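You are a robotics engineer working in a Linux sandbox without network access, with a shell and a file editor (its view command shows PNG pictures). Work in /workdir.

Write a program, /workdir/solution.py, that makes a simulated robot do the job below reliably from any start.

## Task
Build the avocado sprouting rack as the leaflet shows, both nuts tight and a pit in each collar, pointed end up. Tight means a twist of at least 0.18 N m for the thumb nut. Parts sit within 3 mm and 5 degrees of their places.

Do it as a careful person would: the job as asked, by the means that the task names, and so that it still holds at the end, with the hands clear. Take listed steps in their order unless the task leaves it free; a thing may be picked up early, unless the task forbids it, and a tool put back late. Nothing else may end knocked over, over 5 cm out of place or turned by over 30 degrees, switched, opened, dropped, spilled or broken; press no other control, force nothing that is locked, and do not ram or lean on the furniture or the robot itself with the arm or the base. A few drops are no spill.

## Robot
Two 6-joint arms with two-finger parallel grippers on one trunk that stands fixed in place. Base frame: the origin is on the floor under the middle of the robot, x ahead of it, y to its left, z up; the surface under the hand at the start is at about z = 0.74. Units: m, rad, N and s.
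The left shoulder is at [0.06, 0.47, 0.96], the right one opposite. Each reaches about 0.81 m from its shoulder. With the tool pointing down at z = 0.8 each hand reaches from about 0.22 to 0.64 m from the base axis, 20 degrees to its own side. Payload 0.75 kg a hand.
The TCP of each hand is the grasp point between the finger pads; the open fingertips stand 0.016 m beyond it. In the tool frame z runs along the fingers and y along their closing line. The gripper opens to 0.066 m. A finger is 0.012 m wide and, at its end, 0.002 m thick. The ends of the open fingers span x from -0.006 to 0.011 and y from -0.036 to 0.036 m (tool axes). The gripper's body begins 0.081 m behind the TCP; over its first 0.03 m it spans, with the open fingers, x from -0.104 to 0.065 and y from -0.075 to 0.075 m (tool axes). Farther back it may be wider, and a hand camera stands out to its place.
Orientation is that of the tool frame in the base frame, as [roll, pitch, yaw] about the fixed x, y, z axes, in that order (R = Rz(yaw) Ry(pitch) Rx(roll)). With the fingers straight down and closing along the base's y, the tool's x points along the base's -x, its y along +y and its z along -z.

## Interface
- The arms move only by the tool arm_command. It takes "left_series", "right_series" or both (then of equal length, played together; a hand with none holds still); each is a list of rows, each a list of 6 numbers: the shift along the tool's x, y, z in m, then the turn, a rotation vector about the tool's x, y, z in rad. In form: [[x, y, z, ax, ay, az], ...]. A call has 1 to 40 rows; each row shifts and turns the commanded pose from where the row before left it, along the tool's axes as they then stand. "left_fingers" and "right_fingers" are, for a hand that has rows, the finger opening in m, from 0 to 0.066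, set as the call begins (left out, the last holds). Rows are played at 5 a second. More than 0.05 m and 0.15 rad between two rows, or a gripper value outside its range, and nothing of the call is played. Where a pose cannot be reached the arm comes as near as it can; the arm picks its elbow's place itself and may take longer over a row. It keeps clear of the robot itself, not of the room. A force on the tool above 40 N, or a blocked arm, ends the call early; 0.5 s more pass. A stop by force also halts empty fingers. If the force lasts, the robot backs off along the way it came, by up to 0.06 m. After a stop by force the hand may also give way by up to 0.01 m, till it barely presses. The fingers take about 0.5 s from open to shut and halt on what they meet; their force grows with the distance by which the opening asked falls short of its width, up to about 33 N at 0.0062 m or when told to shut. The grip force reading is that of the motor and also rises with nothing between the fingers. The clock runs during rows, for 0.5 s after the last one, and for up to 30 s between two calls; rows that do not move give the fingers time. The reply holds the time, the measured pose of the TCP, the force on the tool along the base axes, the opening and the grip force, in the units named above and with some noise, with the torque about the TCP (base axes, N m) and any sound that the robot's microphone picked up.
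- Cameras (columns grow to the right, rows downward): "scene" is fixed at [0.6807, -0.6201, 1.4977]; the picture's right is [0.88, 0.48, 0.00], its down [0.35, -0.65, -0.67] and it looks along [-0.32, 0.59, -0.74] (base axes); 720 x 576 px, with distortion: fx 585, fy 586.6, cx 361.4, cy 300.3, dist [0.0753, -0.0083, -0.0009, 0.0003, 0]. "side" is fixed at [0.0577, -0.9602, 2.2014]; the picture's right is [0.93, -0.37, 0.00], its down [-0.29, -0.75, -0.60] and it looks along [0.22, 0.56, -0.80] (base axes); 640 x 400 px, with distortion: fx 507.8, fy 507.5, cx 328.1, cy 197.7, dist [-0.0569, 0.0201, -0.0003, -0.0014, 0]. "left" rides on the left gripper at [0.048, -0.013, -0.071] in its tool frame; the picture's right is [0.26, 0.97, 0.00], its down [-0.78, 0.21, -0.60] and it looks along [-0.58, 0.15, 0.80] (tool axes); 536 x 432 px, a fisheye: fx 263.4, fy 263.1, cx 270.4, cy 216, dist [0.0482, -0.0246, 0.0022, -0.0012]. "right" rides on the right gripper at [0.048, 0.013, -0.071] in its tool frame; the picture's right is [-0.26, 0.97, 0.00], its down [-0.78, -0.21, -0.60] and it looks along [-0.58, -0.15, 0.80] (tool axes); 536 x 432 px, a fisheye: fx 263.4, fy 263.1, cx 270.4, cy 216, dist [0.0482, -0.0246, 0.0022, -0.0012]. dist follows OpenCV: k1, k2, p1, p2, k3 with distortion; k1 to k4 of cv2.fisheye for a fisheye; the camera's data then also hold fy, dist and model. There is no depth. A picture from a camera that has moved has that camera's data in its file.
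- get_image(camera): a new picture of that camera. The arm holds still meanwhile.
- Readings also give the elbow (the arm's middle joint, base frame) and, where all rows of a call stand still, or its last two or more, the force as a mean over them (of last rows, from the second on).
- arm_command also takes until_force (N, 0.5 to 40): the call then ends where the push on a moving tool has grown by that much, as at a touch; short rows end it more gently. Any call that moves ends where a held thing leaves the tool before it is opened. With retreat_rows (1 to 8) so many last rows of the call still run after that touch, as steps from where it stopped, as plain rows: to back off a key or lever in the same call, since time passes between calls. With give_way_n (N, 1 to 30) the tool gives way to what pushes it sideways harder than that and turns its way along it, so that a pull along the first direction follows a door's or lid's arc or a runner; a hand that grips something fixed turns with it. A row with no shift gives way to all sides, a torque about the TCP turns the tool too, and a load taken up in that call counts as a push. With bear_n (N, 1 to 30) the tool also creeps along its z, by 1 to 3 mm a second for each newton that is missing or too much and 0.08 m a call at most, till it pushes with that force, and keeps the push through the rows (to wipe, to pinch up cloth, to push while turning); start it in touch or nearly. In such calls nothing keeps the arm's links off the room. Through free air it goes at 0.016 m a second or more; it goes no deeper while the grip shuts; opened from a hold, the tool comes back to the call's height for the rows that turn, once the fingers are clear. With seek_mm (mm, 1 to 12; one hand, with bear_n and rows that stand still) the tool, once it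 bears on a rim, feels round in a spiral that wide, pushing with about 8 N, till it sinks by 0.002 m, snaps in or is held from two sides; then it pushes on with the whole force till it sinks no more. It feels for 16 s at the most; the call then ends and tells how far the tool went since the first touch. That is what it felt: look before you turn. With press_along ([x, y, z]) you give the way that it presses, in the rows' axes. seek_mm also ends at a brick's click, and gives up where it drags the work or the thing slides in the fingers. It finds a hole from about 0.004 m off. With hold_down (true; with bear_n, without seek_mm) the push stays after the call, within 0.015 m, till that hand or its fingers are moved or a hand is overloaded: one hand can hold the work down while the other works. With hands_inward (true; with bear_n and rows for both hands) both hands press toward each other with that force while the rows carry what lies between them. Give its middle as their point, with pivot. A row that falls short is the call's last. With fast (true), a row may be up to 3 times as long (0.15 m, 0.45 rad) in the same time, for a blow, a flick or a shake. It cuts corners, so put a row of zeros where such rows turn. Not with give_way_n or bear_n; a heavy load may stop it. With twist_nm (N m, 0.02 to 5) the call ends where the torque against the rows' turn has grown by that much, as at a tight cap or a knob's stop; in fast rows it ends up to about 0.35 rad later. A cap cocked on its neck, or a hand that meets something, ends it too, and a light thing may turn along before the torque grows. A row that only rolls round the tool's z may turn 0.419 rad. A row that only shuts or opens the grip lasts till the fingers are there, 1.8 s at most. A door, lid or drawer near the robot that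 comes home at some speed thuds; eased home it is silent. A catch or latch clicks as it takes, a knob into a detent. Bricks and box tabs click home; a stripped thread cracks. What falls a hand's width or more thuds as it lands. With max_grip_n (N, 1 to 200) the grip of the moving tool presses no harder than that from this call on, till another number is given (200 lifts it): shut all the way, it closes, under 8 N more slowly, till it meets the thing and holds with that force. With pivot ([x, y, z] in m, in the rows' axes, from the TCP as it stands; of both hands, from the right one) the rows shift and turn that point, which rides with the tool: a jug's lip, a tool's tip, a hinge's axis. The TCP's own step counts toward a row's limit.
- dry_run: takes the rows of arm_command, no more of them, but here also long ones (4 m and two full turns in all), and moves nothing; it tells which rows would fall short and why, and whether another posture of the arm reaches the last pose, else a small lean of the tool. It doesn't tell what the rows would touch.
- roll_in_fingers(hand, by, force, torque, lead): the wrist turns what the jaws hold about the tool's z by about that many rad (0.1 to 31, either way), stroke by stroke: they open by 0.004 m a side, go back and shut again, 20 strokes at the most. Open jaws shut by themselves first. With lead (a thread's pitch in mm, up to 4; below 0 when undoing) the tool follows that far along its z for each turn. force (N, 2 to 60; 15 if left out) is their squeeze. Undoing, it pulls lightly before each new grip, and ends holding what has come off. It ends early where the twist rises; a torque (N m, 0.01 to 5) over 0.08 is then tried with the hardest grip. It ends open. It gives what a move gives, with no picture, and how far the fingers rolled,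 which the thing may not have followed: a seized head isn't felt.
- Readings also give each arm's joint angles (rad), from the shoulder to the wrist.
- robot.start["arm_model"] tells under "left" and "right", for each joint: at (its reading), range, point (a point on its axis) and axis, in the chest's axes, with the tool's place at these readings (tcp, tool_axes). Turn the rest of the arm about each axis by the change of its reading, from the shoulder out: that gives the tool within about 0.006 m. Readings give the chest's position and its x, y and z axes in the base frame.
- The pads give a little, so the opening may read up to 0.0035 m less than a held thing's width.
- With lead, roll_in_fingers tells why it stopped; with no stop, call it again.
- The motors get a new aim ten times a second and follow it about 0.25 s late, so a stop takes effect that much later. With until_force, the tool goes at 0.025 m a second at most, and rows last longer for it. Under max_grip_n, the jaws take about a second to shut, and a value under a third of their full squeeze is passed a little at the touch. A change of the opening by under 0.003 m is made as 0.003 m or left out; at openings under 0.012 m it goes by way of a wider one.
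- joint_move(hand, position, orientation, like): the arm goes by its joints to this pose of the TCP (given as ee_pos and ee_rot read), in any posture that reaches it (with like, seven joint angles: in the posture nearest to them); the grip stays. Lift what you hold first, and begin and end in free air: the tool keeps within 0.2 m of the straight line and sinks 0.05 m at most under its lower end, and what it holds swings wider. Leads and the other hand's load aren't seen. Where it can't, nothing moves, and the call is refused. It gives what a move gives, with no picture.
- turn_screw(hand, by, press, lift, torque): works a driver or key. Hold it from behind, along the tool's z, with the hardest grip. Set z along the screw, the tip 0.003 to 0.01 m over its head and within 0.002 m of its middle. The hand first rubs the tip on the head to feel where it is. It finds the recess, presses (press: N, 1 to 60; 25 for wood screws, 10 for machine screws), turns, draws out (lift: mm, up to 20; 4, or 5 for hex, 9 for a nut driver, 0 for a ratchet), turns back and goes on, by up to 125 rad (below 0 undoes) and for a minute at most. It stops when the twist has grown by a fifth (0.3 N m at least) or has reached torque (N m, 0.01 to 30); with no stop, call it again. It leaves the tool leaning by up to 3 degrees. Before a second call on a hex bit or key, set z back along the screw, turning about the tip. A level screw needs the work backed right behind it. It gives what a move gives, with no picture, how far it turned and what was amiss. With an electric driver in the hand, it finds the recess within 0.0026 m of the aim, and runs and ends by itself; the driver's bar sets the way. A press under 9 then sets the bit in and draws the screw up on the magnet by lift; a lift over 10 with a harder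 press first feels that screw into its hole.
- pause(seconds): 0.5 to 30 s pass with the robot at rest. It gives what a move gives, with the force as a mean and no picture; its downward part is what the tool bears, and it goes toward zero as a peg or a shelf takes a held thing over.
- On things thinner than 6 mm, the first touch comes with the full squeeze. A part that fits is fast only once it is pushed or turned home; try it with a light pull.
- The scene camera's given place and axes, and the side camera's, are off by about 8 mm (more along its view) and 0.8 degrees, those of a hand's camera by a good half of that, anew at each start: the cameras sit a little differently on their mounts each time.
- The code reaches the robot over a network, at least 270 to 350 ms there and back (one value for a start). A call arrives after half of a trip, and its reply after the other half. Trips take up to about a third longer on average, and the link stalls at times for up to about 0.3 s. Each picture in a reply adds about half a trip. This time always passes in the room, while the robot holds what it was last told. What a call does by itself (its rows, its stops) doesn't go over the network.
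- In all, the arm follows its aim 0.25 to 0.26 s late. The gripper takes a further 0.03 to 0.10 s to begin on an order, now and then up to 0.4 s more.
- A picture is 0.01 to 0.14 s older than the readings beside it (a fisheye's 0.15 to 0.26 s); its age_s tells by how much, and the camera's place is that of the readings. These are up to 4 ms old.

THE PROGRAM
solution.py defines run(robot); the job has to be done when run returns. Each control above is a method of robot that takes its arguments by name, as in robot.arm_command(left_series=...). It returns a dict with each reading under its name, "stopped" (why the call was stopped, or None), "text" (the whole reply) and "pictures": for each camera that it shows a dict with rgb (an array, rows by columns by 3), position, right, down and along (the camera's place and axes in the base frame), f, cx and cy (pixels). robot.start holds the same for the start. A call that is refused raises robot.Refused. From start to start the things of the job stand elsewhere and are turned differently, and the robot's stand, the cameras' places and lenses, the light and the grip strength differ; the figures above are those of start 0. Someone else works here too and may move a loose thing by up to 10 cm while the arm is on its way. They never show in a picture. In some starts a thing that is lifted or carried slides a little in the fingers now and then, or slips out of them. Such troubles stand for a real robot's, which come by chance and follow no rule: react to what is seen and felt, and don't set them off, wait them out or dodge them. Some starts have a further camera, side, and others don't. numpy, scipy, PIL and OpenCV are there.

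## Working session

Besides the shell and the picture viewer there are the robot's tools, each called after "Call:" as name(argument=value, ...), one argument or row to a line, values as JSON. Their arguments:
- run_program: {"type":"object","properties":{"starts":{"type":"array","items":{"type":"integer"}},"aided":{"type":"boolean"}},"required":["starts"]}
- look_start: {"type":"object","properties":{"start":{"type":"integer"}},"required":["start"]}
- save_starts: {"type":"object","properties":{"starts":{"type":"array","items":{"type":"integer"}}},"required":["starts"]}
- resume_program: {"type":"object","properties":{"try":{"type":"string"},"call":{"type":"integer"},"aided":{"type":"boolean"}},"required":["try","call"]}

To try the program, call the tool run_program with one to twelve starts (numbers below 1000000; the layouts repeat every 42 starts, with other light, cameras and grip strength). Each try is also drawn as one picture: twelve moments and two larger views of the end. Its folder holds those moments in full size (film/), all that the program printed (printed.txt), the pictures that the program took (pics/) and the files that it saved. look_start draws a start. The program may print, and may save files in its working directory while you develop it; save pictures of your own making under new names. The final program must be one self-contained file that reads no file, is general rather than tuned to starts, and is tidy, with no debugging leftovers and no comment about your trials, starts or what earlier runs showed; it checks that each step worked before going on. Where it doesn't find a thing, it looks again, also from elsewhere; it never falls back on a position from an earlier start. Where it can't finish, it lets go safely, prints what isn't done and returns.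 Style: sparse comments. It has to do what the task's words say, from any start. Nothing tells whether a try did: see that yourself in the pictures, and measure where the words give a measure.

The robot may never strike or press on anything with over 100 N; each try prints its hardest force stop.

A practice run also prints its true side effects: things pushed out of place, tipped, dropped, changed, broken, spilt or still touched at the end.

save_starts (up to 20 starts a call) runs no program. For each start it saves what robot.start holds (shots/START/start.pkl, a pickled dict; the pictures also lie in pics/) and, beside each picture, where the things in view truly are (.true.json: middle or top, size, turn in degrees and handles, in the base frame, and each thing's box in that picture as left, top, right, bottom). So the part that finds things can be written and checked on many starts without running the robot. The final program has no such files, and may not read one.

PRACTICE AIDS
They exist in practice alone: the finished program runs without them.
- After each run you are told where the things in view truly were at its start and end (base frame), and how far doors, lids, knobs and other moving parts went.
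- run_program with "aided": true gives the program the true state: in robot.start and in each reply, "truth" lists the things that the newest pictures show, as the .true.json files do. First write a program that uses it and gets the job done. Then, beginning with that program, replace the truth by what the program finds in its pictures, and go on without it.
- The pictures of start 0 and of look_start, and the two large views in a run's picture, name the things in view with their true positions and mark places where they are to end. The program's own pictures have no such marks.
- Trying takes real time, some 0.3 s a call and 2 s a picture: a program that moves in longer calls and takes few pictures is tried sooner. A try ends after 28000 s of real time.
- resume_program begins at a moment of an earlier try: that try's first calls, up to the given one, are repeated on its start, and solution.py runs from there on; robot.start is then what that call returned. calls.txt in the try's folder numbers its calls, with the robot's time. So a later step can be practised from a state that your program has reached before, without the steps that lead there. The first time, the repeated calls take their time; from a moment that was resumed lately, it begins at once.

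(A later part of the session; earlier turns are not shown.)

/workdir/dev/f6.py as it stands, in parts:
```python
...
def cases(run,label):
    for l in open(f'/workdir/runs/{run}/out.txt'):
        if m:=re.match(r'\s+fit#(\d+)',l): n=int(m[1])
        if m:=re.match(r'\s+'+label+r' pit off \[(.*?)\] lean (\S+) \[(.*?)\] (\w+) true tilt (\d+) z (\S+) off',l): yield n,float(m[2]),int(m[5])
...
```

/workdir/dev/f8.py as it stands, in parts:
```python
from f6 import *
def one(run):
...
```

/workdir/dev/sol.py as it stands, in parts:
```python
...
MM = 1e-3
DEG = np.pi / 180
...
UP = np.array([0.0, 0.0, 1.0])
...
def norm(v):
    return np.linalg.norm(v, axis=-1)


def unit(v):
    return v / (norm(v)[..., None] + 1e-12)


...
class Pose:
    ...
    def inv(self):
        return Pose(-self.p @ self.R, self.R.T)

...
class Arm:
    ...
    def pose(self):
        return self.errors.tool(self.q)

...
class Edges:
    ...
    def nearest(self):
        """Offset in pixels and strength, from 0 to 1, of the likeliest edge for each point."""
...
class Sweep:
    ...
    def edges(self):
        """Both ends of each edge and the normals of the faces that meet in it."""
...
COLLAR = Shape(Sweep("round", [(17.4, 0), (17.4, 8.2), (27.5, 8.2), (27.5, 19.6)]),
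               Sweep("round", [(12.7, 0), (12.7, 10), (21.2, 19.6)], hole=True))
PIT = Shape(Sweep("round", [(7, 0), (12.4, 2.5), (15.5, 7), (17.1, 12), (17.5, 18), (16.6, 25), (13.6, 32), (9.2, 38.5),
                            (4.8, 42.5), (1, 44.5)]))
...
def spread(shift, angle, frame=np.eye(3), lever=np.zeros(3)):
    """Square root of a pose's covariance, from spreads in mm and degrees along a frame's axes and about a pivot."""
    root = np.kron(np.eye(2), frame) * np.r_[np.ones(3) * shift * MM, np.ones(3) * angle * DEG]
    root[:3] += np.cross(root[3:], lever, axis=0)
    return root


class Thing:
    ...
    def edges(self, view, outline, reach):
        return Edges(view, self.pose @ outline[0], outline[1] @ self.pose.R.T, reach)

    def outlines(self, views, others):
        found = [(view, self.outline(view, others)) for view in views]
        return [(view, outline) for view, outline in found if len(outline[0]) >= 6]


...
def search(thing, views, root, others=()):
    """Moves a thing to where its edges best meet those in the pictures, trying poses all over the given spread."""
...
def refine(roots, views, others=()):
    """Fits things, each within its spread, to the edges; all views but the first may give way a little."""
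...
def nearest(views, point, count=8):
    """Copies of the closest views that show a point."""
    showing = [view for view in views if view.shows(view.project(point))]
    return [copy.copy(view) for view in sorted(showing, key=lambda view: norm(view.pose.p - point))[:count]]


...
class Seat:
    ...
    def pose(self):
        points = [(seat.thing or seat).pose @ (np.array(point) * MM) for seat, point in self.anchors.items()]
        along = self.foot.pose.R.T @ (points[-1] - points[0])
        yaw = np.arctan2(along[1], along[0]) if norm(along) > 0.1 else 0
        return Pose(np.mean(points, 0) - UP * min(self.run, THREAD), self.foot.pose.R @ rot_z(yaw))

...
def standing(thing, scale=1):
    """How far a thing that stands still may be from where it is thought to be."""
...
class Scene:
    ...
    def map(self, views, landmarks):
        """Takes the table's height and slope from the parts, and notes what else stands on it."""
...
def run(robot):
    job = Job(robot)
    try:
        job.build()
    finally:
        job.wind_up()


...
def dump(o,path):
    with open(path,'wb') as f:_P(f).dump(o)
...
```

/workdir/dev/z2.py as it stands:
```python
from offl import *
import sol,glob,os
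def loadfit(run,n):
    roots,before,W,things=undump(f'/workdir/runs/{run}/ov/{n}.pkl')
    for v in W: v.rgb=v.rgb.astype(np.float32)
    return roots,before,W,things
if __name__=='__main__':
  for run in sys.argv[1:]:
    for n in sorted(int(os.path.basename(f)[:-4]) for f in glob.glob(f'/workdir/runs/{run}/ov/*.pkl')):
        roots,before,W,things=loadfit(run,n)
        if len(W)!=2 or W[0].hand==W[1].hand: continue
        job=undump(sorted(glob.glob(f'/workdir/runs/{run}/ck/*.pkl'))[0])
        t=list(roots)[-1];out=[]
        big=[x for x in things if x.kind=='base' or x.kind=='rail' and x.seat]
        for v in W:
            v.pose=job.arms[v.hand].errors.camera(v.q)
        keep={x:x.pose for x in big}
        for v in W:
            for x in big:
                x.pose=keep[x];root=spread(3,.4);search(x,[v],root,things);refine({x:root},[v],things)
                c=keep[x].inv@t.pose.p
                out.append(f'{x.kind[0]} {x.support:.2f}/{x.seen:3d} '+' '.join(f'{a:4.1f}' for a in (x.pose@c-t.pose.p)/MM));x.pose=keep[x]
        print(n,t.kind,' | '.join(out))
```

```bash
cd /workdir; cat dev/ov.py; python3 dev/ov.py 030_start17 1016 1022 1035 1051; grep -E "^10(1[0-9]|2[0-2]) " runs/030_start17/calls.log | sed -E 's/right_[a-z_ ]+: (\[[^]]*\]|[-0-9.]+)//g' | cut -c1-330
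```

```text
"""ov.py run n1 n2 ... -> tmp/a.png"""
import sys,glob,cv2,numpy as np
d=glob.glob(f'/workdir/runs/{sys.argv[1]}*')[0];T=[]
for n in sys.argv[2:]:
    im=cv2.imread(f'{d}/ov/{n}.jpg')
    for k in range(im.shape[1]//400): t=im[:,400*k:400*k+400].copy();cv2.putText(t,n,(4,18),0,.6,(0,255,255),2);T.append(t)
c=min(4,len(T));T+=[0*T[0]]*(-len(T)%c)
cv2.imwrite('/workdir/tmp/a.png',np.vstack([np.hstack(T[i:i+c]) for i in range(0,len(T),c)]))
1010 arm_command {'left_series': 2} | t: 2258.4 left_ee_pos: [0.47, -0.0637, 0.8989] left_ee_rot: [3.101, 0.606, 1.913] left_contact_force: [0.7, -1.1, 0.3] left_torque: [0.04, 0.05, 0.01] left_grip_width: 0.0491 left_grip_force: 0.1 left_joint angles: [0.867, 0.864, 0.0, 0.86, 0.222, 0.843, -0.45]       
1011 arm_command {'left_series': 6, 'max_grip_n': 15, 'left_fingers': 0.0} | t: 2261.1 left_ee_pos: [0.4683, -0.0648, 0.8973] left_ee_rot: [3.11, 0.606, 1.909] left_contact_force: [1.6, 0.1, 2.3] left_mean force: [0.01, 0.12, 0.94] left_torque: [0.03, 0.02, 0.0] left_grip_width: 0.0341 left_grip_force: 13.6 left_joint angles: [0
1012 arm_command {'left_series': 7} | t: 2263.4 left_ee_pos: [0.467, -0.0654, 0.9132] left_ee_rot: [3.119, 0.595, 1.911] left_contact_force: [-0.2, -0.6, -1.7] left_torque: [-0.03, -0.04, -0.03] left_grip_width: 0.0341 left_grip_force: 13.6 left_joint angles: [0.867, 0.864, 0.0, 0.808, 0.227, 0.911, -0.443]       
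1013 arm_command {'left_series': 24} | t: 2269.3 left_ee_pos: [0.4491, 0.1277, 0.9354] left_ee_rot: [3.126, 0.401, 0.621] left_contact_force: [-0.2, -1.2, 3.0] left_torque: [0.04, 0.07, 0.05] left_grip_width: 0.0341 left_grip_force: 13.5 left_joint angles: [0.579, 0.707, 0.0, 0.965, 0.379, 1.604, -1.953]       
1014 arm_command {'right_series': 38} | t: 2278.9 left_ee_pos: [0.4486, 0.1272, 0.934] left_ee_rot: [3.128, 0.407, 0.621] left_contact_force: [-0.2, -0.8, 3.9] left_torque: [0.01, 0.05, 0.0] left_grip_width: 0.0341 left_grip_force: 13.8 left_joint angles: [0.578, 0.709, 0.0, 0.969, 0.382, 1.602, -1.953]       
1017 arm_command {'left_series': 8} | t: 2283.1 left_ee_pos: [0.4522, 0.1275, 0.9096] left_ee_rot: [3.14, 0.318, 0.635] left_contact_force: [0.0, -0.4, 4.0] left_torque: [0.0, 0.05, -0.04] left_grip_width: 0.0317 left_grip_force: 6.7 left_joint angles: [0.604, 0.712, 0.0, 1.021, 0.3, 1.515, -1.936]       
1018 arm_command {'left_series': 2} | t: 2284.4 left_ee_pos: [0.4523, 0.1279, 0.9085] left_ee_rot: [3.141, 0.316, 0.637] left_contact_force: [1.5, -0.5, 7.5] left_torque: [0.03, 0.06, -0.04] left_grip_width: 0.0311 left_grip_force: 13.5 left_joint angles: [0.604, 0.712, 0.0, 1.023, 0.298, 1.513, -1.934]       
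1019 arm_command {'left_series': 2} | t: 2285.9 left_ee_pos: [0.4518, 0.1278, 0.9069] left_ee_rot: [-3.138, 0.311, 0.635] left_contact_force: [-0.5, 1.6, 5.3] left_torque: [0.03, 0.07, -0.01] left_grip_width: 0.0307 left_grip_force: 13.4 left_joint angles: [0.607, 0.716, 0.0, 1.023, 0.293, 1.511, -1.934]       
1020 arm_command {'left_series': 2} | t: 2287.2 left_ee_pos: [0.4517, 0.1276, 0.9066] left_ee_rot: [-3.135, 0.31, 0.634] left_contact_force: [-2.4, 3.5, 7.1] left_torque: [0.08, 0.07, -0.01] left_grip_width: 0.0306 left_grip_force: 12.8 left_joint angles: [0.607, 0.719, 0.0, 1.019, 0.291, 1.515, -1.934]       
```

View /workdir/tmp/a.png

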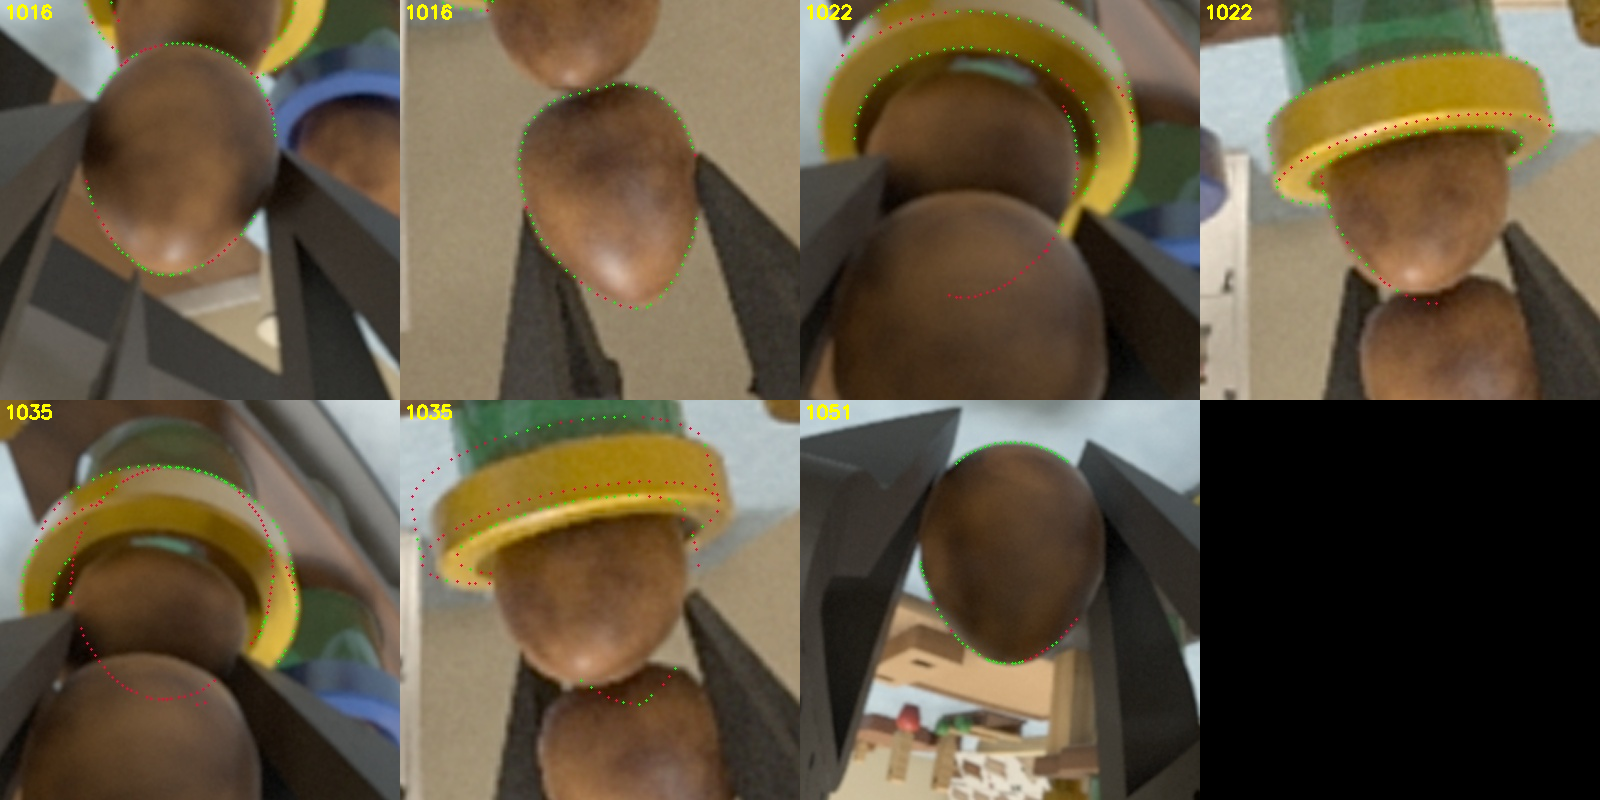

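```bash
cd /workdir; sed -n 860,985p runs/030_start17/out.txt | grep -v -E "align|route|settled" | cut -c1-190; echo; grep -n -E "TROUBLE|lost|found|pick pit|placed pit|deliver pit" runs/030_start4/out.txt | cut -c1-170 | sed -n 1,60p
```

```text
      fit#930 yellow 0.67/250/0.58 [-0.2 0.0 -0.3] [-0.4 -0.2 -0.5] | pit 0.49/120/0.87 [-1.9 1.1 1.0] [0.4 -3.1 -0.3]
  placed pit off [-1.  -0.8  0.5] lean 3.1 [-0.1 -3.1] holds true tilt 30 z 0.888 off [-3. -2.] its tilt 0
--- checkpoint 930 t=2040.8 real=2702
pick pit by left cost 5.6 tilt 35 heading 40 lean 0
      fit#933 pit 0.71/92/0.89 [-1.2 -0.9 2.0] [-0.2 -0.0 1.0]
    shut 0.0346 13.9
  deliver pit by left to [478. -64. 868.] cost 3.7 seat
      fit#943 red 0.64/361/0.88 [0.2 -0.2 -0.2] [-0.4 -0.2 0.3] | pit 0.78/127/0.58 [0.2 -0.4 0.8] [1.6 0.5 -0.2]
TECH D
      fit#947 red 0.64/268/0.79 [-0.2 0.0 0.2] [0.1 0.3 -0.2] | pit 0.70/124/0.61 [0.1 -0.0 -0.2] [1.8 1.3 -0.2]
    pressed to -2: [ 0.9 -0.5  0.2] 3.7
    pressed to -4: [ 1.1 -0.7  0.2] 4.2
    pressed to -6: [ 2.2 -1.2  0.3] 6.2
      fit#958 red 0.35/225/0.77 [4.0 5.2 -0.0] [0.4 -0.5 -1.1] | pit 0.54/87/0.68 [-0.6 0.6 -0.1] [0.1 1.1 0.3]
      fit#958 red 0.36/224/0.77 [-0.1 0.0 0.1] [-0.0 -0.0 -0.0] | pit 0.54/82/0.71 [-0.1 0.2 -0.4] [3.3 4.3 -0.0]
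      fit#958 red 0.35/222/0.76 [-0.0 0.0 0.1] [-0.0 -0.0 0.0] | pit 0.55/81/0.71 [0.0 0.1 -0.5] [4.3 5.3 0.5]
TROUBLE the red collar is not where it should be
   [#964 arm_command] None ['right hand out of reach, approached as far as the arm can: row 16 (row 16: the arm would meet the other arm; short by 0.009 m and 0.0 rad)']
   [#966 arm_command] None ['right hand out of reach, approached as far as the arm can: row 18 (row 18: the arm would meet the other arm; short by 0.007 m and 0.0 rad)']
   [#968 arm_command] None ['right hand out of reach, approached as far as the arm can: row 21 (row 21: the arm would meet the other arm; short by 0.012 m and 0.0 rad)']
      fit#971 base 0.56/557/0.69 [0.0 -0.0 0.0] [0.0 -0.0 -0.0]
      fit#971 vase 0.68/191/0.74 [0.4 -0.4 0.0] [0.1 -0.5 -1.5] | red 0.69/726/0.87 [-4.1 -5.6 -0.3] [-0.0 0.9 2.1]
  review red off [ 1.4  0.5 -0.1] lean 0.5 [0.1 0.5] holds true tilt 0 z 0.868 off [ 1. -1.] its tilt 0
      fit#971 white 0.78/453/0.43 [-0.4 -0.2 0.2] [-0.5 0.7 0.3] | pit 0.75/166/0.77 [-0.1 0.1 -0.4] [-2.0 -0.7 -28.5]
  review pit off [-0.3  0.  -0.3] lean 2.1 [-1.6  1.4] holds true tilt 2 z 0.889 off [0. 0.] its tilt 0
      fit#971 blue 0.63/115/0.50 [-0.3 0.4 0.1] [0.5 -0.2 -0.4] | pit 0.73/66/0.79 [0.6 0.5 0.0] [0.6 -1.5 16.7]
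  review pit off [-0.2  0.3  0.2] lean 1.7 [-1.2 -1.3] holds true tilt 4 z 0.889 off [0. 0.] its tilt 0
      fit#971 post 0.82/173/0.70 [0.1 0.0 0.1] [-0.0 0.1 -2.6] | nut 0.77/301/0.86 [-0.6 -0.1 0.2] [-1.2 2.0 1.6]
  review nut off [ 0.3 -0.   0.1] lean 2.4 [-0.9  2.2] holds 
--- checkpoint 971 t=2142.7 real=2877
  deliver pit by left to [478. -63. 870.] cost 4.6 seat
      fit#976 red 0.61/379/0.91 [-0.0 0.3 0.1] [-0.3 0.1 -0.6] | pit 0.79/122/0.70 [0.5 -0.7 0.2] [-4.1 -1.5 -0.1]
TECH A
      fit#981 red 0.62/266/0.71 [-0.0 0.2 0.0] [0.0 0.3 0.7] | pit 0.67/117/0.56 [-0.2 0.2 0.0] [-1.1 -0.1 0.0]
    sunk to -0: [-0.  -0.7  0.8] 1.2 [2.4, -2.8, 0.0]
    sunk to -2: [-0.6 -0.6  0.7] 1.8 [2.0, -1.6, 0.6]
      fit#989 red 0.61/241/0.74 [0.1 0.0 0.1] [0.8 0.2 0.1] | pit 0.67/103/0.55 [0.2 -0.1 -0.1] [-0.1 -0.4 -0.2]
    gap [ 0.5 -0.3  0. ]
  before pit off [0.3 0.3 0. ] lean 0.3 [-0.1 -0.3] holds true tilt 3 z 0.889 off [0. 0.] its tilt 0
      fit#994 red 0.68/252/0.83 [0.0 -0.1 -0.3] [-0.7 -0.1 0.0] | pit 0.53/139/0.75 [-0.8 1.5 -1.2] [-3.2 -0.7 0.3]
  placed pit off [-1.4 -0.4 -1.3] lean 3.3 [-3.3 -0.2] holds true tilt 10 z 0.889 off [-1.  1.] its tilt 0
--- checkpoint 994 t=2187.8 real=2947
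      fit#1005 white 0.56/208/0.85 [0.6 0.1 -0.2] [0.4 -1.0 -0.2] | pit 0.65/138/0.85 [0.4 -0.0 -0.0] [-0.1 -0.8 -0.3]
  review pit off [-0.2 -0.2 -0.1] lean 1.9 [-1.9  0.6] holds true tilt 2 z 0.889 off [0. 0.] its tilt 0
      fit#1005 red 0.63/244/0.84 [0.7 -0.7 0.4] [-0.1 -0.2 -0.3] | pit 0.64/150/0.79 [0.1 -0.4 1.8] [-7.1 1.4 28.8]
  review pit off [-1.8 -0.9  0.1] lean 9.8 [-9.7 -1.1] ASKEW true tilt 10 z 0.889 off [-1.  1.] its tilt 0
      fit#1005 blue 0.64/175/0.76 [0.1 -0.3 0.1] [-0.3 0.0 0.2] | pit 0.69/118/0.82 [-0.3 -0.0 -0.2] [-1.2 0.6 -1.1]
  review pit off [-0.6 -0.  -0.1] lean 2.3 [-2.3 -0.4] holds true tilt 4 z 0.889 off [0. 0.] its tilt 0
      fit#1005 yellow 0.72/247/0.92 [0.1 0.2 -0.0] [0.6 -0.3 1.1] | pit 0.45/116/0.77 [0.3 -1.0 -5.3] [10.9 1.7 -88.5]
  review pit off [ 0.3 -0.8 -4.8] lean 7.5 [ 3.5 -6.6] ASKEW true tilt 31 z 0.888 off [-4. -2.] its tilt 0
--- checkpoint 1005 t=2238.9 real=2983
pick pit by left cost 7.4 tilt 25 heading -67 lean 10
      fit#1007 pit 0.54/81/0.91 [-1.1 0.1 0.1] [0.1 -0.2 1.0]
      fit#1007 pit 0.55/82/0.91 [-1.0 -0.0 -0.0] [0.1 -0.2 4.7]

162:TROUBLE the nut is not where it should be
163:   lost nut [312. -12. 737.] 0.27 96 0.38
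175:   found nut [318.  -6. 736.] 1 0.82 0.58 [np.float64(0.99), np.float64(0.98), np.float64(0.75), np.float64(0.67), np.float64(0.67), np.float64(0.54)]
593:TROUBLE out of the left arm's reach
712:TROUBLE the left arm stopped in row 6 (left hand): the held thing left the tool; the commanded pose is now the measured one
713:   lost red [469. 238. 740.] 0.65 217 0.95
722:   found red [467. 239. 741.] 1 0.76 0.88 [np.float64(0.94), np.float64(0.94), np.float64(0.94), np.float64(0.6), np.float64(0.58), np.float64(0.5)]
738:TROUBLE the red collar is not where it should be
739:   lost red [327. -35. 737.] 0.23 219 0.76
752:   found red [327. -39. 740.] 1 0.82 0.84 [np.float64(0.99), np.float64(0.99), np.float64(0.74), np.float64(0.56), np.float64(0.51), np.float64(0.51)]
794:pick pit by left cost 4.1 tilt 25 heading 31 lean 1
801:  deliver pit by left to [487.   1. 865.] cost 3.9 seat
823:  placed pit off [-1.2 -2.2 -0.3] lean 2.3 [-2.3 -0.5] holds true tilt 12 z 0.888 off [-2.  1.] its tilt 0
825:pick pit by left cost 6.0 tilt 35 heading 46 lean 1
832:  deliver pit by left to [482. -64. 864.] cost 4.5 seat
855:  placed pit off [-1.5 -0.6 -0.3] lean 1.6 [-1.4 -0.7] holds true tilt 7 z 0.889 off [0. 1.] its tilt 0
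857:pick pit by left cost 3.0 tilt 10 heading 28 lean 1
864:  deliver pit by left to [492.  67. 864.] cost 2.7 seat
887:  placed pit off [-1.6 -1.1  0.9] lean 5.0 [-4.8 -1.5] ASKEW true tilt 17 z 0.888 off [-1.  2.] its tilt 0
889:pick pit by left cost 5.4 tilt 10 heading -80 lean 5
896:  deliver pit by left to [492.  67. 864.] cost 4.9 seat
920:TROUBLE out of the left arm's reach
953:  deliver pit by left to [312.  33. 737.] cost 8.9 spot lean 0
961:  placed pit off [3.  1.5 2.4] lean 1.7 [-0.4 -1.7] holds true tilt 0 z 0.762
963:pick pit by left cost 8.2 tilt 25 heading -51 lean 12
969:  deliver pit by left to [487.   2. 864.] cost 2.9 seat
992:  placed pit off [-1.2 -2.1  0. ] lean 12.9 [ -3.5 -12.3] ASKEW true tilt 19 z 0.888 off [-2.  2.] its tilt 0
994:pick pit by left cost 8.0 tilt 25 heading -20 lean 13
1002:  deliver pit by left to [487.   2. 864.] cost 2.8 seat
1024:  placed pit off [-0.7 -1.4  0.8] lean 2.3 [-1.9 -1.4] holds true tilt 6 z 0.889 off [-1.  0.] its tilt 0
1026:pick pit by right cost 6.2 tilt 20 heading 89 lean 5
1033:  deliver pit by right to [481. -64. 864.] cost 1.3 seat
1063:  placed pit off [ 0.3 -0.7  0.4] lean 1.3 [1.  0.7] holds true tilt 3 z 0.889 off [0. 0.] its tilt 0
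1065:pick pit by left cost 3.0 tilt 10 heading -33 lean 2
1072:  deliver pit by left to [491.  68. 864.] cost 2.9 seat
1096:  placed pit off [-0.  -0.4  0.5] lean 2.8 [0.2 2.8] holds true tilt 2 z 0.889 off [0. 0.] its tilt 0
1098:pick pit by left cost 6.5 tilt 10 heading -15 lean 1
1105:  deliver pit by left to [312. -12. 737.] cost 6.0 spot lean 0
1112:  placed pit off [0.1 3.4 2.1] lean 3.6 [1.4 3.3] holds true tilt 0 z 0.762
1114:pick pit by right cost 1.9 tilt 0 heading -18 lean 4
1121:  deliver pit by right to [ 476. -130.  863.] cost 2.2 seat
1143:  placed pit off [0.2 0.1 0.9] lean 3.8 [-1.4  3.5] holds true tilt 1 z 0.889 off [0. 0.] its tilt 0
1172:pick pit by left cost 7.4 tilt 25 heading -5 lean 9
1178:  deliver pit by left to [487.   2. 864.] cost 1.9 seat
1201:  placed pit off [-0.2 -0.8 -4. ] lean 8.8 [-2.9 -8.3] ASKEW true tilt 36 z 0.887 off [-4.  2.] its tilt 0
1203:pick pit by right cost 7.0 tilt 25 heading 10 lean 4
1210:  deliver pit by right to [487.   2. 864.] cost 3.4 seat
1226:TROUBLE the right arm stopped in row 2 (right hand): the held thing left the tool; the commanded pose is now the measured one
1227:   lost pit [485.   6. 864.] 0.42 107 0.44
1268:   found pit [655. -40. 757.] 96 0.81 0.79 [np.float64(0.87), np.float64(0.72), np.float64(0.53)]
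1270:pick pit by left cost 10.0 tilt 25 heading -50 lean 9
1277:  deliver pit by left to [484.   3. 864.] cost 2.5 seat
1305:TROUBLE out of the left arm's reach
1343:  deliver pit by left to [312.  33. 737.] cost 8.5 spot lean 0
1352:  placed pit off [-0.7 -4.1  5.9] lean 6.5 [ 1.3 -6.3] holds true tilt 29 z 0.764
1354:pick pit by right cost 6.9 tilt 20 heading -64 lean 4
1361:  deliver pit by right to [486.   3. 863.] cost 5.2 seat
1385:  placed pit off [ 1.1 -0.7  1.5] lean 1.7 [ 1.1 -1.2] holds true tilt 4 z 0.889 off [ 0. -1.] its tilt 0
1387:pick pit by right cost 2.9 tilt 10 heading 25 lean 6
1395:  deliver pit by right to [481. -65. 863.] cost 2.5 seat
```

```bash
cd /workdir; cat dev/offl.py dev/f6.py dev/pv.py dev/ed.py dev/build.py dev/brief.sh
```

```text
from sol import *
import pickle,time,sys
from util import mont,dots
np.set_printoptions(precision=2,suppress=True,linewidth=180)
def load(run):
    log=pickle.load(open(f'/workdir/runs/{run}/log.pkl','rb'))
    class R_: start=log[0][2]
    rig=Rig(R_);V=[]
    for n,k,r in log:
        if 'left_ee_pos' in r: rig.last=r
        if n=='get_image' and k['camera'] in SIDE: V.append(View(r['pictures'][k['camera']],rig.arms[k['camera']]))
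    return rig,V,log[0][2].get('truth')
def crude_masks(V):
    for h in SIDE:
        W=[v for v in V if v.hand==h and v.width>.064]
        m=(np.percentile([v.rgb.max(2) for v in W[:16]],85,axis=0)>60).astype(np.uint8)
        for v in W: v.free=cv2.erode(m,np.ones((5,5),np.uint8))
def calibrated(run):
    rig,V,truth=load(run)
    S=[v for h in SIDE for v in [v for v in V if v.hand==h and v.width>.064][:16]]
    c=Calibration(S,{h:a.errors for h,a in rig.arms.items()})
    for v in V:
        if v not in S: v.pose=rig.arms[v.hand].errors.camera(v.q);v.mask(rig.arms[v.hand].errors.mount)
    return rig,V,truth,c
def unview(d):
    v=View.__new__(View);v.__dict__.update(d);v.pose=Pose(*d['pose']);v.rgb=np.float32(v.rgb);v.blocked=Thing('hand',gripper(66),Pose([0,0,5]));return v
from pv import *
from z2 import loadfit
import re
def cases(run,label):
    for l in open(f'/workdir/runs/{run}/out.txt'):
        if m:=re.match(r'\s+fit#(\d+)',l): n=int(m[1])
        if m:=re.match(r'\s+'+label+r' pit off \[(.*?)\] lean (\S+) \[(.*?)\] (\w+) true tilt (\d+) z (\S+) off',l): yield n,float(m[2]),int(m[5])
if __name__=='__main__':
    ims=[]
    for run,ns in (('030_start10',sys.argv[2:]),):
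        for n,own,true in cases(run,sys.argv[1]):
            if ns and str(n) not in ns: continue
            roots,before,W,things=loadfit(run,n);t=list(roots)[-1]
            print(n,own,true,[round(np.arcsin(unit(v.pose.p-t.middle)[2])/DEG) for v in W],[round(norm(v.pose.p-t.middle)*1e3) for v in W])
            ims.append(np.vstack([cv2.putText(overlay(v,[t],things,size=300),f'{n} {own} {true}',(5,20),0,.6,(255,255,0),2) for v in W]))
    cv2.imwrite('/workdir/tmp/a.png',np.hstack(ims[:5])[...,::-1])
"""views of a run from its pics folder"""
from offl import *
import sol,glob,json,os
def ck(run,n=None):
    fs=sorted(glob.glob(f'/workdir/runs/{run}/ck/*.pkl'),key=lambda f:int(os.path.basename(f)[:-4]))
    return undump([f for f in fs if n is None or int(os.path.basename(f)[:-4])<=n][-1])
def views(run,a,b,job,width=.066):
    d=f'/workdir/runs/{run}'
    calls=[int(l.split()[0]) for l in open(d+'/calls.txt') if 'get_image' in l]
    files=sorted((f for f in glob.glob(d+'/pics/*.png') if not os.path.basename(f).startswith('000_')),key=lambda f:int(os.path.basename(f).split('_')[0]))
    assert len(calls)==len(files),(len(calls),len(files))
    V=[]
    for n,f in zip(calls,files):
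        if a<=n<=b:
            hand=f[:-4].split('_')[-1]
            if hand not in SIDE: continue
            p=json.load(open(f[:-4]+'.json'));p['rgb']=cv2.imread(f)[...,::-1];arm=job.arms[hand]
            job.rig.last[hand+'_grip_width']=width
            v=View(p,arm);v.q=inverse(hand,camera_reading(p)@arm.errors.nominal_mount.inv);v.pose=arm.errors.camera(v.q);v.n=n
            v.blocked=Thing('hand',gripper(66),Pose([0,0,5]));V.append(v)
    return V
def sub(p,old,new,n=1):
    s=open(p).read();assert s.count(old)>=1,(p,old);assert n!=1 or s.count(old)==1,(p,old,s.count(old));open(p,'w').write(s.replace(old,new))
def between(p,a,b,new):
    s=open(p).read();i=s.index(a);j=s.index(b,i) if b else len(s);open(p,'w').write(s[:i]+new+s[j:])
"""build.py [devfile]: src/*.py + dev/hooks.py + tail -> solution.py; `build.py final` strips the dev lines"""
import glob,sys
s=''.join(open(f).read() for f in sorted(glob.glob('/workdir/src/*.py'))).rstrip()+'\n'
hooks=open('/workdir/dev/hooks.py').read()
open('/workdir/dev/sol.py','w').write(s+'\n\n'+hooks)
if sys.argv[1:]==['final']: s=''.join(l for l in s.splitlines(True) if not l.rstrip().endswith('# dev'))
else: s+='\n\n'+hooks+''.join('\n\n'+open(f).read() for f in (sys.argv[1:] or ['/workdir/dev/t_job.py']))
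open('/workdir/solution.py','w').write(s)
#!/bin/bash
# brief.sh run [from] [to]
awk -v a=${2:-0} -v b=${3:-99999} '/--- checkpoint/{on=($3>=a && $3<b)} on' /workdir/runs/$1*/out.txt | grep -v "settled\|route\|align\|^  File\|^    [~^]\|shut" | cut -c1-${W:-190}
```

```bash
cd /workdir/dev; cat > f9.py <<'E'
from f6 import *
import collections
BALL=np.array([0,0,.0175])
def one(run):
    out=[];G=collections.defaultdict(list)
    for n,own,true in cases(run,'review'): G[n].append((own,true))
    for n,rows in G.items():
        if len(rows)!=4: continue
        roots,before,W,things=loadfit(run,n)
        pits=[t for t in things if t.kind=='pit'];cols=[t for t in things if t.shape is COLLAR]
        if len(pits)!=4: continue
        for t,(own,true) in zip(pits,rows):
            c=min(cols,key=lambda c:norm(c.pose.p-t.pose.p));V=nearest(W,t.middle,4);V=[v for v in V if norm(v.pose.p-t.middle)<.35]
            if len(V)<2: continue
            res=[];t.seat=None
            for sh,an in ((.8,5),(.8,10),(1.5,10)):
                t.pose=Pose(c.pose@[0,0,.0085],c.pose.R);root=spread(sh,[an,an,.1],lever=-BALL);U=[copy.copy(v) for v in V]
                search(t,U,root,things);refine({c:standing(c),t:root},U,things)
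                res+=[t.pose.lean/DEG,t.support]
            out.append((true,own,len(V),*res,run[9:],n))
    return out
if __name__=='__main__':
    from multiprocessing import Pool
    R=sorted(sum(Pool(2).map(one,[os.path.basename(d) for d in sorted(glob.glob('/workdir/runs/030_*'))]),[]))
    pickle.dump(R,open('/workdir/tmp/f9.pkl','wb'))
    A=np.array([r[:9] for r in R])
    for lo,hi in ((0,2),(3,4),(5,6),(7,11),(12,90)):
        a=A[(A[:,0]>=lo)&(A[:,0]<=hi)]
        print(lo,hi,len(a),*[f'{(a[:,k]-a[:,0]).mean():.1f}+-{(a[:,k]-a[:,0]).std():.1f} min {a[:,k].min():.1f}|' for k in (1,3,5,7)])
    for r in R:
        if r[0]>=12 or abs(r[5]-r[0])>2.2: print(*[round(x,2) if isinstance(x,float) else x for x in r])
E
sed -i 's/^from f6 import \*/from f6 import *\nimport glob,os/' f9.py; time OMP_NUM_THREADS=1 python3 f9.py
```

```text
0 2 62 0.4+-0.7 min 0.7| 0.6+-0.8 min 0.4| 0.9+-1.2 min 0.3| 0.9+-1.2 min 0.2|
3 4 52 -0.1+-0.9 min 1.5| -0.1+-1.1 min 0.5| 0.6+-1.2 min 1.0| 0.6+-1.4 min 1.2|
5 6 27 -0.3+-0.7 min 2.9| -0.3+-1.2 min 1.3| 0.3+-1.1 min 3.2| 0.4+-1.4 min 3.2|
7 11 23 -0.8+-1.2 min 4.0| 0.0+-1.6 min 5.4| 0.4+-1.8 min 5.4| 0.3+-1.6 min 5.3|
12 90 12 -11.6+-8.5 min 1.7| -6.8+-7.2 min 7.5| -2.4+-2.9 min 10.9| -3.2+-4.6 min 10.8|
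1 1.2 2 2.6 0.79 3.84 0.8 2.68 0.79 9 1367
1 1.9 2 3.27 0.76 5.09 0.77 1.46 0.78 6 1039
2 0.9 2 3.19 0.73 4.25 0.73 4.85 0.73 0 1107
2 1.9 2 1.75 0.57 4.3 0.61 7.76 0.56 17 1005
2 2.0 3 2.57 0.66 4.43 0.65 3.86 0.66 10 930
2 2.0 3 2.65 0.68 4.32 0.69 4.65 0.68 10 1159
2 2.2 2 2.55 0.73 5.55 0.73 3.93 0.75 10 853
2 2.4 2 3.25 0.74 4.31 0.75 4.13 0.75 10 1037
2 3.1 2 4.47 0.74 4.7 0.76 4.56 0.77 2 1622
2 3.4 2 5.78 0.75 8.02 0.77 6.86 0.77 2 1518
3 2.2 2 0.66 0.7 6.98 0.72 6.66 0.71 6 1039
4 2.8 2 5.41 0.76 7.55 0.78 6.72 0.77 15 1654
4 4.8 2 4.5 0.76 6.52 0.75 5.25 0.74 2 1231
4 5.4 2 5.06 0.69 6.92 0.69 5.33 0.68 0 941
6 4.8 3 3.26 0.79 3.21 0.79 3.22 0.8 19 1751
8 5.0 3 5.38 0.68 5.39 0.68 5.34 0.68 10 853
10 9.8 2 15.97 0.71 17.28 0.71 16.15 0.7 17 1005
12 5.5 3 12.11 0.72 12.5 0.73 12.51 0.73 8 1138
12 9.7 3 10.51 0.68 11.12 0.68 10.9 0.68 8 1492
12 10.4 3 10.83 0.68 10.89 0.69 10.84 0.7 8 1562
13 12.0 3 13.04 0.74 12.99 0.75 13.08 0.75 9 1183
14 13.9 3 15.8 0.73 16.27 0.74 16.29 0.74 2 1428
15 4.1 2 11.21 0.79 13.52 0.8 14.16 0.8 1 1365
20 1.7 2 11.89 0.69 14.19 0.71 14.63 0.73 2 1231
20 1.8 2 11.41 0.7 15.72 0.69 16.01 0.74 2 1186
20 1.9 2 8.39 0.72 12.61 0.74 12.62 0.75 2 1087
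20 4.3 2 9.79 0.7 13.59 0.75 13.89 0.77 2 1312
28 5.4 3 13.2 0.42 27.03 0.69 28.14 0.74 19 1152
31 7.5 3 7.47 0.32 28.13 0.57 16.02 0.49 17 1005
real	1m5.623s
user	2m5.945s
sys	0m0.424s
```

```bash
cd /workdir/dev; cat > f10.py <<'E'
from f6 import *
import collections,glob,os
BALL=np.array([0,0,.0175])
def load(run):
    out=[];G=collections.defaultdict(list)
    for n,own,true in cases(run,'review'): G[n].append((own,true))
    for n,rows in G.items():
        if len(rows)!=4: continue
        roots,before,W,things=loadfit(run,n)
        pits=[t for t in things if t.kind=='pit'];cols=[t for t in things if t.shape is COLLAR]
        if len(pits)!=4: continue
        for t,(own,true) in zip(pits,rows):
            c=min(cols,key=lambda c:norm(c.pose.p-t.pose.p));V=nearest(W,t.middle,4);V=[v for v in V if norm(v.pose.p-t.middle)<.35]
            if len(V)>=2: t.seat=None;yield t,c,V,things,true,n
def one(run):
    out=[]
    for t,c,V,things,true,n in load(run):
        if true>4: continue
        t.pose=Pose(c.pose@[0,0,.0085],c.pose.R);root=spread(.8,[2,2,.1],lever=-BALL);U=[copy.copy(v) for v in V]
        search(t,U,root,things);refine({c:standing(c),t:root},U,things)
        for v,o in t.outlines(U,things):
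            e=t.edges(v,o,3);off,st=e.nearest()
            p=o[0];r=np.hypot(p[:,0],p[:,1]);rad=np.c_[p[:,:2]/r[:,None],0*r]
            sw=PIT.sweeps[0];k=np.clip(np.searchsorted(sw.z,p[:,2]+1e-6)-1,0,len(sw.z)-2);sl=(np.diff(sw.margin)/np.diff(sw.z))[k]
            nrm=unit(rad-sl[:,None]*UP)@t.pose.R.T;g=(e.slopes*nrm).sum(1)
            ok=(st>.6)&(abs(g)>.6*norm(e.slopes))&(abs(off)<2)
            out+=list(np.c_[p[:,2]/MM,off/g/MM,np.full(len(p),norm(v.pose.p-t.middle)),np.full(len(p),int(run[9:])),np.full(len(p),(c.pose.inv@t.pose.p)[2]/MM)][ok])
    return out
if __name__=='__main__':
    from multiprocessing import Pool
    A=np.array(sum(Pool(2).map(one,[os.path.basename(d) for d in sorted(glob.glob('/workdir/runs/030_*'))]),[]))
    for z in range(8,46,2):
        a=A[(A[:,0]>=z)&(A[:,0]<z+2)]
        if len(a): print(z+1,len(a),f'{np.median(a[:,1]):.2f} sd {a[:,1].std():.2f}')
    for s in np.unique(A[:,3]): a=A[A[:,3]==s];print(s,f'{np.median(a[:,1]):.2f} {np.median(a[:,4]):.2f}')
E
time OMP_NUM_THREADS=1 python3 f10.py; python3 f6.py review | head -3
```

```text
9 305 0.19 sd 0.37
11 348 0.02 sd 0.38
13 479 -0.03 sd 0.31
15 662 0.20 sd 0.28
17 335 0.11 sd 0.34
19 472 0.01 sd 0.30
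21 377 0.02 sd 0.29
23 386 0.03 sd 0.32
25 914 0.05 sd 0.32
27 413 0.03 sd 0.37
29 408 -0.01 sd 0.32
31 438 -0.06 sd 0.36
33 491 0.02 sd 0.36
35 448 0.13 sd 0.36
37 949 -0.08 sd 0.38
39 551 -0.14 sd 0.41
41 936 0.06 sd 0.40
43 907 0.04 sd 0.40
45 727 -0.00 sd 0.44
0.0 0.02 8.55
1.0 0.04 8.53
2.0 0.02 8.73
4.0 0.06 8.69
6.0 0.02 8.66
8.0 0.05 8.58
9.0 0.03 8.71
10.0 0.02 8.53
12.0 0.03 8.73
15.0 0.04 8.67
17.0 0.01 7.64
19.0 0.02 8.54
853 2.2 2 [17, 14, 11] [154, 183, 251]
853 6.6 8 [17, 14, 11] [154, 183, 251]
853 1.5 3 [17, 14, 11] [154, 183, 251]
real	0m12.258s
user	0m22.908s
sys	0m0.232s
```

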